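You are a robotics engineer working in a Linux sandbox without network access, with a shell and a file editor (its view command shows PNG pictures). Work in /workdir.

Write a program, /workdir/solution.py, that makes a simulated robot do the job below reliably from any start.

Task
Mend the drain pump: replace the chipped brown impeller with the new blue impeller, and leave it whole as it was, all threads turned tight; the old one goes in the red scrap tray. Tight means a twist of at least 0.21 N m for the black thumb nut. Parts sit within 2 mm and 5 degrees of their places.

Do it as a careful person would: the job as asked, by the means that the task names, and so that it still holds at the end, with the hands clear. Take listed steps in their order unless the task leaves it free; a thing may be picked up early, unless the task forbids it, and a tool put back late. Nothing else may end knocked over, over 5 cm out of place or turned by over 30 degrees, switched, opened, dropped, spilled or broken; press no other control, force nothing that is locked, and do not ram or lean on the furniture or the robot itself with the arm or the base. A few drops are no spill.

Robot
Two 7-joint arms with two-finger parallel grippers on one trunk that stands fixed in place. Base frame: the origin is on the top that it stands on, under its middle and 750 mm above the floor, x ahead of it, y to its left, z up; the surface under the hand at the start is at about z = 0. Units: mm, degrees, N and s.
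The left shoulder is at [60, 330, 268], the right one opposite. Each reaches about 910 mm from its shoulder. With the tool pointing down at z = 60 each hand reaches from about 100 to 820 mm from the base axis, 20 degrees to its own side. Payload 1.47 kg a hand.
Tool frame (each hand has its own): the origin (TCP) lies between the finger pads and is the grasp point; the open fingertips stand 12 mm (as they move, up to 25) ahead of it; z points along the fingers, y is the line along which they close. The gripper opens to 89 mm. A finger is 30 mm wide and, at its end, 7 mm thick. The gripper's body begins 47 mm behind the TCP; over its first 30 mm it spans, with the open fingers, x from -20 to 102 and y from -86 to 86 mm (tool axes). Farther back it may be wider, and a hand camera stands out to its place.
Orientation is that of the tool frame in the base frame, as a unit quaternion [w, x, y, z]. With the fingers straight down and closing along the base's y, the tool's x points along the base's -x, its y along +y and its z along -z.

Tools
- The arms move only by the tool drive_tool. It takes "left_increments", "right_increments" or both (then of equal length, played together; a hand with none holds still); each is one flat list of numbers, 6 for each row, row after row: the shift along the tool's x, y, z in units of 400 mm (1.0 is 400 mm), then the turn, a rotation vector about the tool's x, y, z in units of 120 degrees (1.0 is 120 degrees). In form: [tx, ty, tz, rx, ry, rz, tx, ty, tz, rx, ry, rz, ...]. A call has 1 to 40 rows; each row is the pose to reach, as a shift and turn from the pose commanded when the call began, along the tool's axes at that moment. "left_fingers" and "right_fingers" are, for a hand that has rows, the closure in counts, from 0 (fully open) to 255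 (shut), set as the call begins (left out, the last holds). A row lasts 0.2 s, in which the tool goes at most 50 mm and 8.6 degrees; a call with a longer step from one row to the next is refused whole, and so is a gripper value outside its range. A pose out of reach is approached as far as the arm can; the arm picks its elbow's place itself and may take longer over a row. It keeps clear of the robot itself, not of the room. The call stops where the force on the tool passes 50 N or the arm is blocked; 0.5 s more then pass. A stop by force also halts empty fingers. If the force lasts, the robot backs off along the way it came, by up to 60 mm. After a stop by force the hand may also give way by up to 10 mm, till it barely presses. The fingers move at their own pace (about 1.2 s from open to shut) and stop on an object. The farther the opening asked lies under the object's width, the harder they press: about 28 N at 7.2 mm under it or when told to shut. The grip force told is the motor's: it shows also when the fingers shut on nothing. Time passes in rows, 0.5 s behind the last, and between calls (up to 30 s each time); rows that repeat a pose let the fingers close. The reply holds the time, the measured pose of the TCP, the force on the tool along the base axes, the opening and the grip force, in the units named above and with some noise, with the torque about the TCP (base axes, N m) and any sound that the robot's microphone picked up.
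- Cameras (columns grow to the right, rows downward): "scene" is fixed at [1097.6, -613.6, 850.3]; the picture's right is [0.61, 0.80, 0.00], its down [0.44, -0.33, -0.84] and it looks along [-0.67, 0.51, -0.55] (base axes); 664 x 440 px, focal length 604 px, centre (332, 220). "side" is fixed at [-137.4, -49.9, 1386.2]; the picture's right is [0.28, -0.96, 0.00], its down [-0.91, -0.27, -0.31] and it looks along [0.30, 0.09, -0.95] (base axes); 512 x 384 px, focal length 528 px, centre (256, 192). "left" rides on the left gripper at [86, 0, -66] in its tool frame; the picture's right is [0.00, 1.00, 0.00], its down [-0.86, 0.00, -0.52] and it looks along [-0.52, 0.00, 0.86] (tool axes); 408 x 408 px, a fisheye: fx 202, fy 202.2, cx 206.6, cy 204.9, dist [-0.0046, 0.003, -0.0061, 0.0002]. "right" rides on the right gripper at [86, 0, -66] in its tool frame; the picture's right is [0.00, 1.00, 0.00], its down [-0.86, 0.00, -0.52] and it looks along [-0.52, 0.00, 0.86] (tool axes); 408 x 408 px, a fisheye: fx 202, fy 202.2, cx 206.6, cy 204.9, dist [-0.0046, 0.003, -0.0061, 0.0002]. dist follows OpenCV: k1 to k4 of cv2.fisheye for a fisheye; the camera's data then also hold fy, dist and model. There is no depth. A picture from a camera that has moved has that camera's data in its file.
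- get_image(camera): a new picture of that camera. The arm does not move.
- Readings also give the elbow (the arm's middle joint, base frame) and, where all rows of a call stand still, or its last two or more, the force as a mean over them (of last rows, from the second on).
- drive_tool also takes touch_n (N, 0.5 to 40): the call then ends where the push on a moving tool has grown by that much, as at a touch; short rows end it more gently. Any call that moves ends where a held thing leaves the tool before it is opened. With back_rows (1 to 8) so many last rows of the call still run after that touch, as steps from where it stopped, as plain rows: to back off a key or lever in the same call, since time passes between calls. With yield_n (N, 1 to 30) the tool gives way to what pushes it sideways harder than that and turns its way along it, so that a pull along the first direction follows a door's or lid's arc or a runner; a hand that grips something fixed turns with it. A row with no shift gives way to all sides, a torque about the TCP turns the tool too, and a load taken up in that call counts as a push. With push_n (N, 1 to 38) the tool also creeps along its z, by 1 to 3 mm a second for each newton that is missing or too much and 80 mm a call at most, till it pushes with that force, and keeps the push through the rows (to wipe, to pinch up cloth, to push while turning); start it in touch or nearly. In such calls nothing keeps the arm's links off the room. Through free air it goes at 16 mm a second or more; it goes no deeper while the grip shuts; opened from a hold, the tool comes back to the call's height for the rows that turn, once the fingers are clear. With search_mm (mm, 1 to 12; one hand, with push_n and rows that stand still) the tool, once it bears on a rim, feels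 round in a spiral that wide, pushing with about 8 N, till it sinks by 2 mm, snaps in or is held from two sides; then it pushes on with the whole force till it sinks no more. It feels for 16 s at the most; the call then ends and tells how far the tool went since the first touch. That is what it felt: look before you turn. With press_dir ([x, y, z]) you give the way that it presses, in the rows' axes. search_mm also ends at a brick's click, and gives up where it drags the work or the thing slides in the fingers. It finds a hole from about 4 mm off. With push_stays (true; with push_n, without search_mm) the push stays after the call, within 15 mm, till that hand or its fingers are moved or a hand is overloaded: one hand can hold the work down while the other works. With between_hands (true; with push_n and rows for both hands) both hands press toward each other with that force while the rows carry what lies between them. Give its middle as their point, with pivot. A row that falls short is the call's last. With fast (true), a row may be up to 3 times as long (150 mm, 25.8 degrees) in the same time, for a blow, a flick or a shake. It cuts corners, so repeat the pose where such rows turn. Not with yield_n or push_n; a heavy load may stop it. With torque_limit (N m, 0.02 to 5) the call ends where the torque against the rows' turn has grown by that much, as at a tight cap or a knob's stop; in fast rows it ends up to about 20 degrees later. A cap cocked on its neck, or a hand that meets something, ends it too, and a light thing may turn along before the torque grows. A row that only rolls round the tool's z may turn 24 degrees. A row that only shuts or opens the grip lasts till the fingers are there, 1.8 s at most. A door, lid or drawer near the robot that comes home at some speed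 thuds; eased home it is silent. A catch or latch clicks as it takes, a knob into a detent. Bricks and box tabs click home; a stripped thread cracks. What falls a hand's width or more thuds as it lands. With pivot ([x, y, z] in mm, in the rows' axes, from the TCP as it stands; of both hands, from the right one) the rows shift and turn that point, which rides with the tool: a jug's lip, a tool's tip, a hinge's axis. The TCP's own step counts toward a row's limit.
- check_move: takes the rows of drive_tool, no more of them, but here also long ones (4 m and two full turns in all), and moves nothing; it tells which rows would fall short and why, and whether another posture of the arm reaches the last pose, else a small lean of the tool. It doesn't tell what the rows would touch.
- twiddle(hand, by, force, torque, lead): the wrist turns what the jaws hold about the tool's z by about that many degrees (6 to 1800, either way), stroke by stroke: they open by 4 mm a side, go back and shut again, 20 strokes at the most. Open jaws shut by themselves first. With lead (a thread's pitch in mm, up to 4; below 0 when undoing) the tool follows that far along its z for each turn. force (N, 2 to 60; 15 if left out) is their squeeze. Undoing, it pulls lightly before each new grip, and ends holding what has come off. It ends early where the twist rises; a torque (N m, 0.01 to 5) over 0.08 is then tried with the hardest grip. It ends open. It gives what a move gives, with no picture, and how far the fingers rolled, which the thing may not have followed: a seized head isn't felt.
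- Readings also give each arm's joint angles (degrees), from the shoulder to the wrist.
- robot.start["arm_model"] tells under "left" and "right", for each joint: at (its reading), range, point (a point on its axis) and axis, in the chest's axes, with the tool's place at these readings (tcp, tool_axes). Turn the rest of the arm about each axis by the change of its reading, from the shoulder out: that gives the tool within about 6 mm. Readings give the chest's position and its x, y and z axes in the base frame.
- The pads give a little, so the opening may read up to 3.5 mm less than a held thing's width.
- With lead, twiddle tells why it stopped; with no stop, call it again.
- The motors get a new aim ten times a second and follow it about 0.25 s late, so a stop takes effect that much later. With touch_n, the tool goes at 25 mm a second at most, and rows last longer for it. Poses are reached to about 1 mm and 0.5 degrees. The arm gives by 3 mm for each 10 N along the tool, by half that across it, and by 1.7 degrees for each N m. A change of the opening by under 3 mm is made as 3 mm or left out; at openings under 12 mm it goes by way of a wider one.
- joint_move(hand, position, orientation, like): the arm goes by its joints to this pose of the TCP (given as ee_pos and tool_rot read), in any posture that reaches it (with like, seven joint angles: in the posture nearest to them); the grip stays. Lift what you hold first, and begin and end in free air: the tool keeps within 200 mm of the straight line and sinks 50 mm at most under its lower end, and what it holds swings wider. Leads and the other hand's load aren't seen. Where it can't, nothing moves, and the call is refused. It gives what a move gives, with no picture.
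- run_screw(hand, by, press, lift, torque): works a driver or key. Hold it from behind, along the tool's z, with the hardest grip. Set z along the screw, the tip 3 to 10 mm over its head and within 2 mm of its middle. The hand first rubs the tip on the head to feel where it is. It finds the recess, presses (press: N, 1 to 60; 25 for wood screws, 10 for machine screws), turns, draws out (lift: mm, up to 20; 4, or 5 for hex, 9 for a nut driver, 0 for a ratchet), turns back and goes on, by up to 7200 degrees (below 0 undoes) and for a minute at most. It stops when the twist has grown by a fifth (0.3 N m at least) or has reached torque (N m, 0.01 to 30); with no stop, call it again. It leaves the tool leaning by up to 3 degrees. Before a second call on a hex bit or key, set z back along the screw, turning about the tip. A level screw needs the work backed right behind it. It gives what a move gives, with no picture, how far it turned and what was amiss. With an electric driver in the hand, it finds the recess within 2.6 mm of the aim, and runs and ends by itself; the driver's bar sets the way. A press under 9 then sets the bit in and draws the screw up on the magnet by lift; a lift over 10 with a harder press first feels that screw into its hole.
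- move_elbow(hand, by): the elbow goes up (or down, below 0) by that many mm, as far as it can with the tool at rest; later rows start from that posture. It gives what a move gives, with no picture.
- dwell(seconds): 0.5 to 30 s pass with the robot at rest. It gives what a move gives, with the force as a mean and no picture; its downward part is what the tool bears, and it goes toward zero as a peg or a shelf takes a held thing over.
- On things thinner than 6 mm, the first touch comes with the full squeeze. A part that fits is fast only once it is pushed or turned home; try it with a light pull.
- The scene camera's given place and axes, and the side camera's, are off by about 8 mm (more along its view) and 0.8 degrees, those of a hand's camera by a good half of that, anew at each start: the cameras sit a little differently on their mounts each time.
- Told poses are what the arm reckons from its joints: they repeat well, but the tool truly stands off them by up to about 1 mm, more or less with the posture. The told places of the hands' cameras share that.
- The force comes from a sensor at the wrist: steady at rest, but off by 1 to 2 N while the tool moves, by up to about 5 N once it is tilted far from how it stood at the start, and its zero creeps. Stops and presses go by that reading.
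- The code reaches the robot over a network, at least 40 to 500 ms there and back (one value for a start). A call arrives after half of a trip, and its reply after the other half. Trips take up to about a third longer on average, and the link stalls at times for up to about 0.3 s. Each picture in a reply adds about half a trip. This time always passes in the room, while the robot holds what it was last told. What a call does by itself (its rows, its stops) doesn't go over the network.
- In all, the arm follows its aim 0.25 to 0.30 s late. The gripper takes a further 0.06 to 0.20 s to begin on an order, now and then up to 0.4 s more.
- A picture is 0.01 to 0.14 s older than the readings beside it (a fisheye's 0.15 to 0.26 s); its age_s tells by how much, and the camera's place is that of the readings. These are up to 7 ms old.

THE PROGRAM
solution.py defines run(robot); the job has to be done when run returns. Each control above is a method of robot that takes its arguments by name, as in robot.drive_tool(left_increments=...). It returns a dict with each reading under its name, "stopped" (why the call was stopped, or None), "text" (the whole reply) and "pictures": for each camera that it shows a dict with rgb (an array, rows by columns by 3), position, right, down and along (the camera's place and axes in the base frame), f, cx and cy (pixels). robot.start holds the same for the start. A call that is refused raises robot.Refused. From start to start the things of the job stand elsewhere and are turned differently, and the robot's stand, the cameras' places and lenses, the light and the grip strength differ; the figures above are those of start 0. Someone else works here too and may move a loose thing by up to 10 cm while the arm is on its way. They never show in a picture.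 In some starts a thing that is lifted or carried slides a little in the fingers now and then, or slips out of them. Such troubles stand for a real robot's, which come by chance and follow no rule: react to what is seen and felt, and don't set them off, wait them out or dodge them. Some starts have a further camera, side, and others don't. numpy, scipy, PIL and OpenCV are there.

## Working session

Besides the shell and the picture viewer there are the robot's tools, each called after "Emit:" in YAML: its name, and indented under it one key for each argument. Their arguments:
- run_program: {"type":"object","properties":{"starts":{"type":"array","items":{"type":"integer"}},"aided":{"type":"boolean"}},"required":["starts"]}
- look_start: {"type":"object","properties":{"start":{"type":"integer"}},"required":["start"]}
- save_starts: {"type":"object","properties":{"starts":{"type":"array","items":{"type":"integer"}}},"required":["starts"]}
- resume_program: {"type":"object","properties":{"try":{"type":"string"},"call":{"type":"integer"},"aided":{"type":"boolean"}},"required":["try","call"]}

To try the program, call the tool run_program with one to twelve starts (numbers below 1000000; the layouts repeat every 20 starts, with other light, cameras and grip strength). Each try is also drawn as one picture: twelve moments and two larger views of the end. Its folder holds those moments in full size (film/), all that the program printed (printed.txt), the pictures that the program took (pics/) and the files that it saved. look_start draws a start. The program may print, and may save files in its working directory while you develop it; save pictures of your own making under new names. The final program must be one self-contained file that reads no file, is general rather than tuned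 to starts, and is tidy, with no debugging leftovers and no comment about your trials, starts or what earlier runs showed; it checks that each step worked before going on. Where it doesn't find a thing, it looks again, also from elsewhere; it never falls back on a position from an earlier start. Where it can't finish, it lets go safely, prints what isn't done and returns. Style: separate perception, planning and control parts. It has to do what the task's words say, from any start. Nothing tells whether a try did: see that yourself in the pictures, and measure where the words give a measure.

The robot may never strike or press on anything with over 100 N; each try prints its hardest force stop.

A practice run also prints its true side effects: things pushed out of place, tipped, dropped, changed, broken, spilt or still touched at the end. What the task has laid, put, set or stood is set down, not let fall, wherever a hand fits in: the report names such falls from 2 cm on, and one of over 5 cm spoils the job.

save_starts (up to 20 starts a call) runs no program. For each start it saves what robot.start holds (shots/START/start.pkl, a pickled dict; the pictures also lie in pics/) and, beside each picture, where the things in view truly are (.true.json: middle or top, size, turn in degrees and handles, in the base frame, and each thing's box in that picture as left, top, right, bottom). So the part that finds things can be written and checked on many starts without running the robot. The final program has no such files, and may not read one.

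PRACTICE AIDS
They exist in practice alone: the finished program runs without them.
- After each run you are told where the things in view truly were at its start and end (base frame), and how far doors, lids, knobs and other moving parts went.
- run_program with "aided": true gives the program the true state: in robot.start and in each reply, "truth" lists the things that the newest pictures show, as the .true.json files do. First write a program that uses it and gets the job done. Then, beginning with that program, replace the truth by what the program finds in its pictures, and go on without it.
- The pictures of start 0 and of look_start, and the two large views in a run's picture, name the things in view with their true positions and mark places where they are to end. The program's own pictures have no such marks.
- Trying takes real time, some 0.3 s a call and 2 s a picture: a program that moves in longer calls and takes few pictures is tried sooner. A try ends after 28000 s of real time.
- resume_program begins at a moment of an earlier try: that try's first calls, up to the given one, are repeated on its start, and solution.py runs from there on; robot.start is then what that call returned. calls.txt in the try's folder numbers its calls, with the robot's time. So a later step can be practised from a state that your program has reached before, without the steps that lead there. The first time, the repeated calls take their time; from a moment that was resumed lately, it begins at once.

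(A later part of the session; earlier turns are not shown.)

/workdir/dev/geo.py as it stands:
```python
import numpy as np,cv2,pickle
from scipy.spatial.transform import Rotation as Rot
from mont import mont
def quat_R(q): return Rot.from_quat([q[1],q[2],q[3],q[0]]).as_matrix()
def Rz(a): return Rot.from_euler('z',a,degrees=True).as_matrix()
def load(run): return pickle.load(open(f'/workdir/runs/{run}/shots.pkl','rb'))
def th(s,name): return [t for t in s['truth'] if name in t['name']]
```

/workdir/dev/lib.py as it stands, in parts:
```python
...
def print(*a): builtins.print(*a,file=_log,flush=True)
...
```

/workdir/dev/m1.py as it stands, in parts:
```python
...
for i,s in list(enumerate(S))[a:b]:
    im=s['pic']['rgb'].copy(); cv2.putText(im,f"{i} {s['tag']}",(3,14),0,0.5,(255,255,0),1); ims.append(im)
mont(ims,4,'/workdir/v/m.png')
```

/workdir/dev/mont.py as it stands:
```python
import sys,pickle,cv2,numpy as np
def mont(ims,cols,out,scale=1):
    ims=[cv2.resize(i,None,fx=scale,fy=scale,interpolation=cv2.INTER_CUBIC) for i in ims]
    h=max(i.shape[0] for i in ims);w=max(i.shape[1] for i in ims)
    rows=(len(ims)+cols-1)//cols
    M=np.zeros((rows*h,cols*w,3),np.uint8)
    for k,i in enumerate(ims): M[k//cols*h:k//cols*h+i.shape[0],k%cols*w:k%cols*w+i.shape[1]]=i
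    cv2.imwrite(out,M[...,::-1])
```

```bash
cd /workdir; cat runs/012_start*/log.txt | sed 's/hand would fall short//g; s/another posture of the arm reaches the last pose/AP/g; s/the arm would meet//g; s/  */ /g; s/q \[[^]]*\]//' | sort -k3,5 -s | cut -c1-260
```

```text
std 25 162 -151 -141 phi -9.0  e0.0 [-82. 27. 116. 130. 10. 92. 50.] every row is in reach
std 50 162 -151 -141 phi -9.0  e0.0 [-69. 45. 110. 130. -2. 91. 66.] every row is in reach
flip 25 162 -151 -141 phi -9.0  e0.0 [ 91. -22. -59. 130. 14. 93. 46.] left : row 3, 4, 5 (row 3: the other arm; short by 14.0 mm and 2.0 degrees; AP)
flip 50 162 -151 -141 phi -9.0  e0.0 [109. -42. -70. 130. 0. 91. 63.] every row is in reach
std 25 170 -255 -30 phi -35.0  e0.0 [ 32. -30. -40. 140. 7. 102. 37.] left : row 3, 4, 5 (row 3: the other arm; short by 9.0 mm and 1.0 degrees; no clear posture reaches the last pose from here; it does with the tool turned by [-13.0, 7.0, 0.0] degrees about t
std 50 170 -255 -30 phi -35.0  e0.0 [ 56. -47. -57. 140. -3. 101. 55.] left : row 3, 4, 5 (row 3: the other arm; short by 14.0 mm and 1.0 degrees; no clear posture reaches the last pose from here; it does with the tool turned by [-13.0, 8.0, 0.0] degrees about
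flip 25 170 -255 -30 phi -35.0  e0.0 [ 32. -30. -40. 139. 7. 102. 37.] left : row 3, 4, 5 (row 3: the other arm; short by 9.0 mm and 1.0 degrees; no clear posture reaches the last pose from here; it does with the tool turned by [-13.0, 8.0, 0.0] degrees about 
flip 50 170 -255 -30 phi -35.0  e0.0 [ 56. -47. -58. 139. -3. 101. 55.] left : row 3, 4, 5 (row 3: the other arm; short by 14.0 mm and 1.0 degrees; no clear posture reaches the last pose from here; it does with the tool turned by [-13.0, 8.0, 0.0] degrees abou
std 25 170 -260 -125 phi 7.0  e0.0 [-92. 28. 121. 131. -0. 104. 34.] left : row 3, 4, 5 (row 3: the other arm; short by 91.0 mm and 9.0 degrees; no clear posture reaches the last pose from here)
std 50 170 -260 -125 phi 7.0  e0.0 [-77. 46. 113. 130. -9. 106. 50.] left : row 3, 4, 5 (row 3: the other arm; short by 83.0 mm and 8.0 degrees; no clear posture reaches the last pose from here)
flip 25 170 -260 -125 phi 7.0  e0.0 [ 81. -23. -53. 131. 2. 104. 30.] left : row 3, 4, 5 (row 3: the other arm; short by 74.0 mm and 8.0 degrees; no clear posture reaches the last pose from here)
flip 50 170 -260 -125 phi 7.0  e0.0 [101. -41. -67. 130. -7. 105. 46.] left : row 3, 4, 5 (row 3: the other arm; short by 31.0 mm and 3.0 degrees; no clear posture reaches the last pose from here)
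std 25 175 -250 -150 phi -18.0  e0.0 [-115. 27. 128. 134. 6. 100. 40.] left : row 3, 4, 5 (row 3: the other arm; short by 24.0 mm and 2.0 degrees; no clear posture reaches the last pose from here; it does with the tool turned by [-29.0, 8.0, 0.0] degrees about
std 50 175 -250 -150 phi -18.0  e0.0 [-95. 48. 115. 134. -5. 99. 59.] left : row 3, 4, 5 (row 3: the other arm; short by 39.0 mm and 4.0 degrees; no clear posture reaches the last pose from here; it does with the tool turned by [-29.0, 8.0, 0.0] degrees about 
flip 25 175 -250 -150 phi -18.0  e0.0 [ 60. -25. -48. 134. 8. 100. 38.] left : row 3, 4, 5 (row 3: the other arm; short by 26.0 mm and 3.0 degrees; no clear posture reaches the last pose from here; it does with the tool turned by [-29.0, 8.0, 0.0] degrees abou
flip 50 175 -250 -150 phi -18.0  e0.0 [ 81. -43. -63. 134. -2. 99. 55.] left : row 3, 4, 5 (row 3: the other arm; short by 27.0 mm and 3.0 degrees; no clear posture reaches the last pose from here; it does with the tool turned by [-29.0, 8.0, 0.0] degrees abou
std 25 179 -165 -89 phi -41.0  e0.0 [-146. 44. 146. 150. 13. 96. 53.] every row is in reach
std 50 179 -165 -89 phi -41.0  e0.0 [-129. 54. 133. 151. 4. 94. 66.] every row is in reach
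flip 25 179 -165 -89 phi -41.0  e0.0 [ 28. -41. -29. 150. 15. 97. 49.] every row is in reach
flip 50 179 -165 -89 phi -41.0  e0.0 [ 49. -53. -45. 151. 5. 94. 65.] every row is in reach
std 25 217 -235 -59 phi -35.0  e0.0 [ 42. -26. -48. 135. 7. 101. 37.] every row is in reach
std 50 217 -235 -59 phi -35.0  e0.0 [ 63. -43. -63. 135. -3. 100. 54.] every row is in reach
flip 25 217 -235 -59 phi -35.0  e0.0 [ 41. -26. -48. 135. 7. 100. 37.] every row is in reach
flip 50 217 -235 -59 phi -35.0  e0.0 [ 63. -43. -63. 135. -3. 100. 54.] every row is in reach
std 25 218 -201 -35 phi -35.0  e0.0 [-120. 30. 123. 134. 8. 95. 48.] every row is in reach
std 50 218 -201 -35 phi -35.0  e0.0 [-104. 47. 114. 134. -3. 94. 64.] every row is in reach
flip 25 218 -201 -35 phi -35.0  e0.0 [ 52. -25. -50. 134. 12. 96. 43.] left : row 3, 4, 5 (row 3: the robot's body; short by 239.0 mm and 24.0 degrees; AP)
flip 50 218 -201 -35 phi -35.0  e0.0 [ 73. -43. -65. 134. -0. 94. 60.] left : row 3, 4, 5 (row 3: the robot's body; short by 239.0 mm and 24.0 degrees; AP)
std 25 223 -248 -73 phi -35.0  e0.0 [ 39. -26. -48. 135. 6. 102. 35.] every row is in reach
std 50 223 -248 -73 phi -35.0  e0.0 [ 60. -43. -62. 135. -4. 102. 52.] every row is in reach
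flip 25 223 -248 -73 phi -35.0  e0.0 [ 38. -26. -48. 135. 6. 102. 35.] every row is in reach
flip 50 223 -248 -73 phi -35.0  e0.0 [ 59. -43. -62. 135. -4. 102. 52.] every row is in reach
std 25 225 -263 -98 phi -50.0  e0.0 [ 16. -31. -38. 141. 8. 102. 38.] every row is in reach
std 50 225 -263 -98 phi -50.0  e0.0 [ 39. -46. -55. 141. -1. 100. 54.] every row is in reach
flip 25 225 -263 -98 phi -50.0  e0.0 [ 16. -31. -38. 141. 8. 102. 38.] every row is in reach
flip 50 225 -263 -98 phi -50.0  e0.0 [ 39. -46. -55. 141. -1. 100. 54.] every row is in reach
std 25 238 -147 -142 phi -10.0  e0.0 [-55. 20. 85. 115. 10. 97. 44.] every row is in reach
std 50 238 -147 -142 phi -10.0  e0.0 [-56. 42. 94. 115. -4. 96. 61.] every row is in reach
flip 25 238 -147 -142 phi -10.0  e0.0 [124. -22. -93. 115. 9. 97. 46.] every row is in reach
flip 50 238 -147 -142 phi -10.0  e0.0 [124. -42. -86. 115. -4. 96. 61.] every row is in reach
std 25 246 -156 -26 phi -35.0  e0.0 [-102. 27. 113. 129. 12. 91. 53.] every row is in reach
std 50 246 -156 -26 phi -35.0  e0.0 [-90. 45. 108. 129. -1. 89. 68.] every row is in reach
flip 25 246 -156 -26 phi -35.0  e0.0 [ 74. -22. -64. 128. 15. 92. 48.] every row is in reach
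flip 50 246 -156 -26 phi -35.0  e0.0 [ 89. -42. -72. 129. 1. 89. 65.] every row is in reach
std 25 250 -139 -138 phi -6.0  e0.0 [-43. 21. 76. 110. 9. 99. 43.] every row is in reach
std 50 250 -139 -138 phi -6.0  e0.0 [-48. 42. 90. 110. -5. 98. 59.] every row is in reach
flip 25 250 -139 -138 phi -6.0  e0.0 [ 135. -25. -101. 110. 7. 98. 46.] every row is in reach
flip 50 250 -139 -138 phi -6.0  e0.0 [132. -43. -90. 110. -5. 98. 60.] every row is in reach
std 25 260 -135 -94 phi -46.0  e0.0 [-128. 34. 133. 141. 14. 87. 58.] every row is in reach
std 50 260 -135 -94 phi -46.0  e0.0 [-110. 50. 120. 142. 1. 84. 74.] every row is in reach
flip 25 260 -135 -94 phi -46.0  e0.0 [ 44. -30. -40. 141. 18. 89. 53.] every row is in reach
flip 50 260 -135 -94 phi -46.0  e0.0 [ 66. -46. -58. 142. 5. 85. 70.] every row is in reach
std 25 268 -219 -102 phi -54.0  e0.0 [ 26. -30. -40. 140. 14. 95. 46.] every row is in reach
std 50 268 -219 -102 phi -54.0  e0.0 [ 49. -47. -58. 141. 1. 92. 64.] every row is in reach
flip 25 268 -219 -102 phi -54.0  e0.0 [ 26. -30. -40. 140. 14. 95. 46.] every row is in reach
flip 50 268 -219 -102 phi -54.0  e0.0 [ 49. -47. -58. 141. 2. 92. 64.] every row is in reach
std 25 276 -202 -110 phi -62.0  e0.0 [-153. 38. 139. 146. 14. 90. 57.] every row is in reach
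std 50 276 -202 -110 phi -62.0  e0.0 [-135. 52. 126. 146. 3. 87. 72.] every row is in reach
flip 25 276 -202 -110 phi -62.0  e0.0 [ 19. -34. -34. 145. 18. 91. 52.] every row is in reach
flip 50 276 -202 -110 phi -62.0  e0.0 [ 44. -51. -54. 146. 3. 87. 71.] every row is in reach
std 25 283 -192 -76 phi -35.0  e0.0 [ 66. -21. -65. 127. 10. 97. 41.] every row is in reach
std 50 283 -192 -76 phi -35.0  e0.0 [ 81. -41. -73. 127. -2. 96. 59.] every row is in reach
flip 25 283 -192 -76 phi -35.0  e0.0 [ 66. -20. -65. 126. 11. 97. 41.] every row is in reach
flip 50 283 -192 -76 phi -35.0  e0.0 [ 81. -41. -72. 127. -2. 96. 59.] every row is in reach
std 25 288 -138 -45 phi -35.0  e0.0 [-89. 24. 101. 122. 12. 91. 51.] every row is in reach
std 50 288 -138 -45 phi -35.0  e0.0 [-82. 43. 101. 122. -2. 90. 67.] every row is in reach
flip 25 288 -138 -45 phi -35.0  e0.0 [ 89. -20. -79. 122. 15. 92. 48.] every row is in reach
flip 50 288 -138 -45 phi -35.0  e0.0 [ 98. -42. -79. 122. -0. 90. 66.] every row is in reach
std 25 316 -129 -67 phi -35.0  e0.0 [-84. 22. 96. 120. 12. 92. 50.] every row is in reach
std 50 316 -129 -67 phi -35.0  e0.0 [-79. 43. 99. 120. -2. 91. 66.] every row is in reach
flip 25 316 -129 -67 phi -35.0  e0.0 [ 96. -20. -85. 119. 14. 93. 49.] every row is in reach
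flip 50 316 -129 -67 phi -35.0  e0.0 [100. -42. -82. 120. -1. 90. 65.] every row is in reach
std 25 328 -230 -144 phi -12.0  e0.0 [-42. 26. 61. 98. 2. 106. 37.] every row is in reach
std 50 328 -230 -144 phi -12.0  e0.0 [-52. 42. 80. 98. -9. 107. 51.] every row is in reach
flip 25 328 -230 -144 phi -12.0  e0.0 [ 135. -29. -114. 99. 0. 106. 40.] every row is in reach
flip 50 328 -230 -144 phi -12.0  e0.0 [128. -45. -97. 98. -11. 108. 53.] every row is in reach
std 25 334 -239 -103 phi -55.0  e0.0 [ 54. -25. -66. 128. 10. 93. 49.] every row is in reach
std 50 334 -239 -103 phi -55.0  e0.0 [ 65. -42. -72. 129. -0. 91. 63.] every row is in reach
flip 25 334 -239 -103 phi -55.0  e0.0 [ 55. -25. -66. 128. 11. 93. 49.] every row is in reach
flip 50 334 -239 -103 phi -55.0  e0.0 [ 65. -42. -72. 129. -0. 92. 63.] every row is in reach
std 25 337 -180 -121 phi -73.0  e0.0 [-148. 37. 137. 146. 19. 79. 66.] every row is in reach
std 50 337 -180 -121 phi -73.0  e0.0 [-129. 52. 123. 147. 3. 75. 82.] every row is in reach
flip 25 337 -180 -121 phi -73.0  e0.0 [ 24. -33. -36. 146. 23. 81. 62.] every row is in reach
flip 50 337 -180 -121 phi -73.0  e0.0 [ 47. -48. -54. 147. 7. 76. 78.] every row is in reach
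std 25 349 -165 -56 phi -35.0  e0.0 [-66. 21. 74. 110. 12. 97. 46.] every row is in reach
std 50 349 -165 -56 phi -35.0  e0.0 [-72. 42. 89. 110. -3. 96. 62.] every row is in reach
flip 25 349 -165 -56 phi -35.0  e0.0 [ 111. -25. -102. 110. 8. 96. 49.] every row is in reach
flip 50 349 -165 -56 phi -35.0  e0.0 [107. -43. -90. 110. -4. 96. 63.] every row is in reach
std 25 355 -180 -80 phi -35.0  e0.0 [-76. 20. 80. 113. 10. 98. 43.] every row is in reach
std 50 355 -180 -80 phi -35.0  e0.0 [-79. 42. 92. 113. -4. 96. 60.] every row is in reach
flip 25 355 -180 -80 phi -35.0  e0.0 [103. -24. -97. 113. 8. 97. 46.] every row is in reach
flip 50 355 -180 -80 phi -35.0  e0.0 [101. -42. -88. 113. -4. 97. 61.] every row is in reach
std 25 360 -260 -130 phi 2.0  e0.0 [-25. 30. 48. 88. -4. 114. 25.] left : row 3, 4, 5 (row 3: the other arm; short by 19.0 mm and 1.0 degrees; AP)
std 50 360 -260 -130 phi 2.0  e0.0 [-38. 44. 73. 87. -16. 117. 39.] every row is in reach
flip 25 360 -260 -130 phi 2.0  e0.0 [ 150. -33. -124. 88. -7. 115. 29.] every row is in reach
flip 50 360 -260 -130 phi 2.0  e0.0 [ 140. -48. -103. 87. -18. 118. 42.] every row is in reach
```

```bash
cd /workdir
cd dev; cat > m2.py <<'E'
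from geo import *
S=[s for s in load('009_start22') if s['cam']=='left']
def crop(i,cx,cy,h=85): return S[i]['pic']['rgb'][max(cy-h,0):max(cy-h,0)+2*h,cx-h:cx+h]
mont([crop(2,205,135,105),crop(19,200,120,105),crop(36,205,105,105),crop(46,205,215,105),crop(40,205,240,105),crop(9,205,235,105)],3,'/workdir/v/m.png',2.6)
E
python m2.py; ls /workdir/runs/003_start0 /workdir/runs/003_start0/pics
```

```text
/workdir/runs/003_start0:
calls.txt
film
film.png
pics
printed.txt
shots.pkl
solution.py

/workdir/runs/003_start0/pics:
000_left.json
000_left.png
000_right.json
000_right.png
000_scene.json
000_scene.png
000_side.json
000_side.png
004_right.json
004_right.png
006_right.json
006_right.png
024_left.json
024_left.png
025_right.json
025_right.png
027_left.json
027_left.png
028_right.json
028_right.png
033_scene.json
033_scene.png
034_right.json
034_right.png
037_scene.json
037_scene.png
038_right.json
038_right.png
041_scene.json
041_scene.png
042_right.json
042_right.png
045_scene.json
045_scene.png
046_right.json
046_right.png
049_scene.json
049_scene.png
050_right.json
050_right.png
053_scene.json
053_scene.png
054_right.json
054_right.png
```

View /workdir/v/m.png

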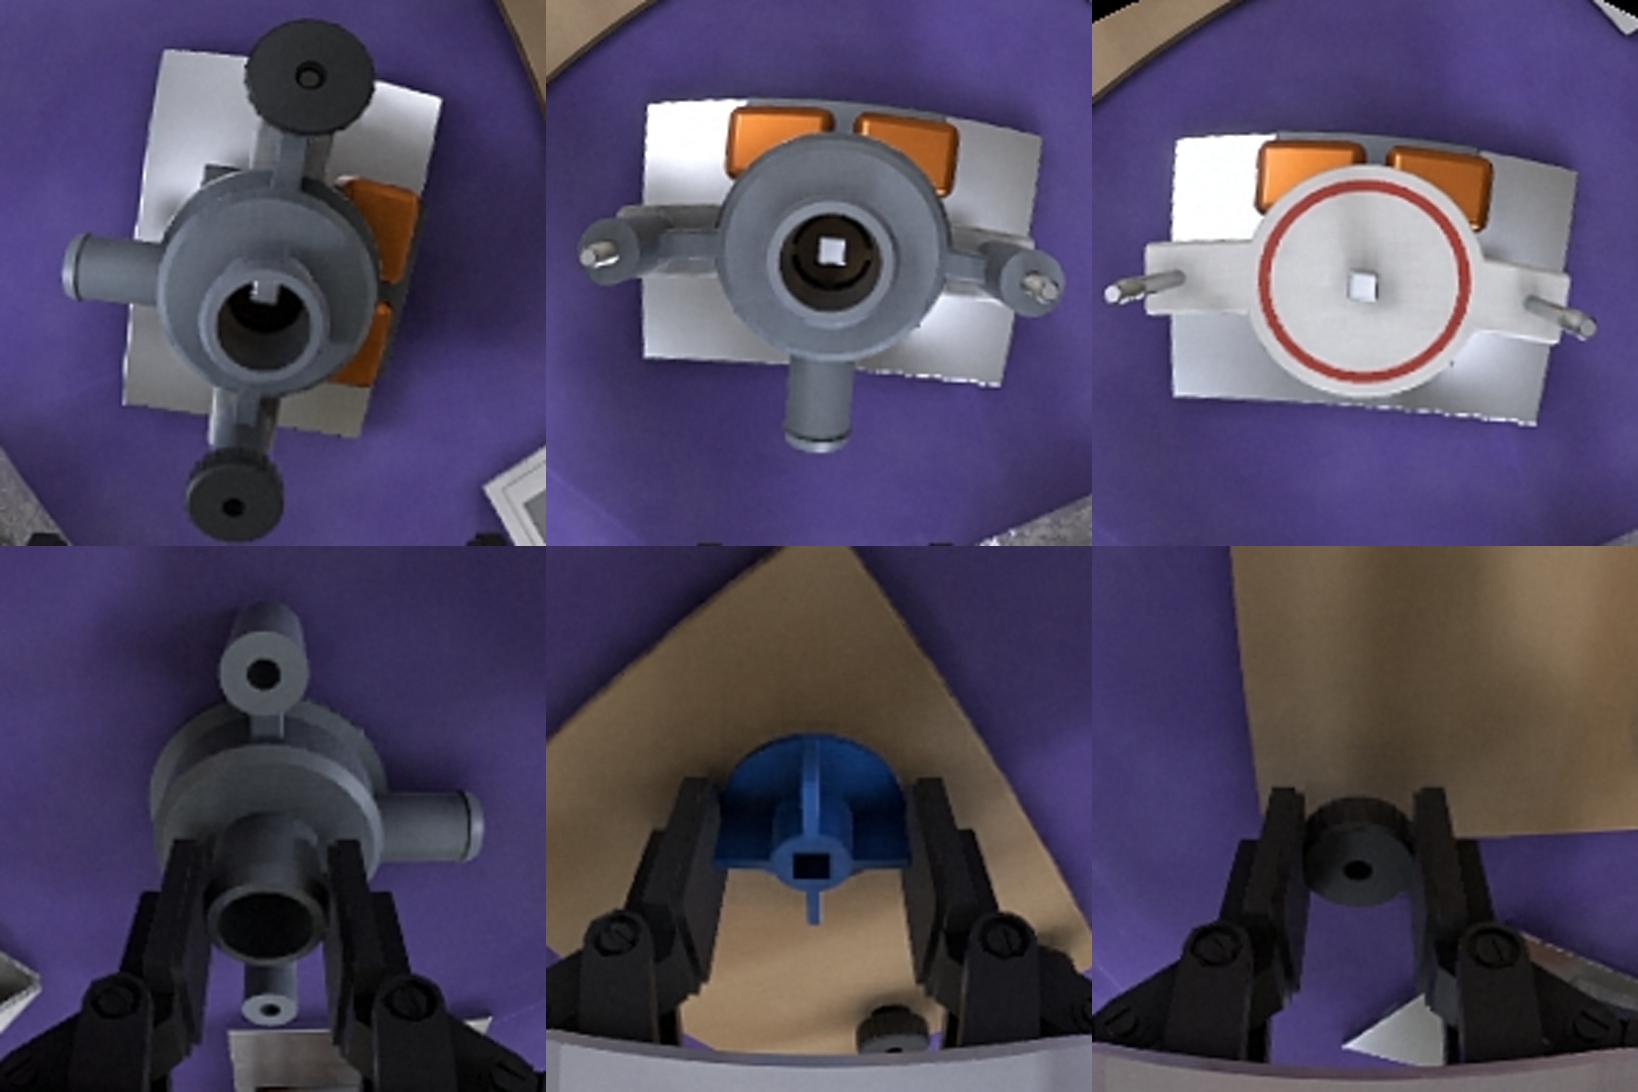

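```bash
cd /workdir/dev; cat > m2.py <<'E'
from geo import *
S=[s for s in load('003_start0') if s['cam'] in('right','left')]
ims=[]
for i,s in enumerate(S):
    im=s['pic']['rgb'].copy(); cv2.putText(im,f"{i} {s['tag']}",(3,14),0,0.5,(255,255,0),1); ims.append(im)
mont(ims,4,'/workdir/v/m.png',1)
print({k:v for k,v in S[0]['pic'].items() if k!='rgb'})
for r in('009_start4','009_start22','009_start8'):
    s=[s for s in load(r) if s['cam']=='left'][2]; print({k:v for k,v in s['pic'].items() if k!='rgb'})
print(s['truth'][:3]); print(s['read'].keys())
E
python m2.py
```

```text
{'position': array([ 270.7, -409.4,  124.8]), 'right': array([-1.    , -0.0014,  0.0036]), 'down': array([0.0028, 0.4096, 0.9123]), 'along': array([-0.0028,  0.9123, -0.4095]), 'f': 202.0, 'cx': 206.6, 'cy': 204.9, 'fy': 202.2, 'dist': array([-0.0046,  0.003 , -0.0061,  0.0002]), 'model': 'fisheye', 'age_s': 0.181}
{'position': array([ 195.3, -242.2,  232.5]), 'right': array([ 0.5732,  0.8195, -0.0018]), 'down': array([ 0.7005, -0.4888,  0.5199]), 'along': array([ 0.4252, -0.2993, -0.8542]), 'f': 202.0, 'cx': 206.6, 'cy': 204.9, 'fy': 202.2, 'dist': array([-0.0046,  0.003 , -0.0061,  0.0002]), 'model': 'fisheye', 'age_s': 0.169}
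{'position': array([ 258.3, -117.6,  232.7]), 'right': array([5.727e-01, 8.197e-01, 8.000e-04]), 'down': array([ 0.7031, -0.4917,  0.5137]), 'along': array([ 0.4215, -0.2937, -0.858 ]), 'f': 202.0, 'cx': 206.6, 'cy': 204.9, 'fy': 202.2, 'dist': array([-0.0046,  0.003 , -0.0061,  0.0002]), 'model': 'fisheye', 'age_s': 0.222}
{'position': array([ 133.1, -129.9,  231.9]), 'right': array([ 0.5733,  0.8194, -0.003 ]), 'down': array([ 0.7029, -0.49  ,  0.5156]), 'along': array([ 0.4209, -0.2978, -0.8568]), 'f': 202.0, 'cx': 206.6, 'cy': 204.9, 'fy': 202.2, 'dist': array([-0.0046,  0.003 , -0.0061,  0.0002]), 'model': 'fisheye', 'age_s': 0.173}
[{'name': 'pump motor', 'centre': [162.0, -151.0, 59.0], 'size': [170.0, 120.0, 118.0], 'yaw': -141.0, 'tilt': 0, 'foot_top_z': [0.0, 118.0]}, {'name': 'new blue impeller', 'centre': [213.0, 33.0, 18.0], 'size': [46.0, 46.0, 19.0], 'yaw': 53.0, 'tilt': 0, 'foot_top_z': [8.0, 27.0]}, {'name': 'pump cover', 'centre': [155.0, -139.0, 98.0], 'size': [128.0, 93.0, 52.0], 'yaw': -141.0, 'tilt': 0, 'foot_top_z': [72.0, 124.0]}]
dict_keys(['stopped', 'text', 't', 'left_ee_pos', 'left_tool_rot', 'left_contact_force', 'left_torque', 'left_opening', 'left_finger_force', 'left_joint angles', 'left_elbow', 'right_ee_pos', 'right_tool_rot', 'right_contact_force', 'right_torque', 'right_opening', 'right_finger_force', 'right_joint angles', 'right_elbow', 'chest position', 'chest axes', "left joints allow a turn about the tool's z of", "right joints allow a turn about the tool's z of", 'taken'])
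```

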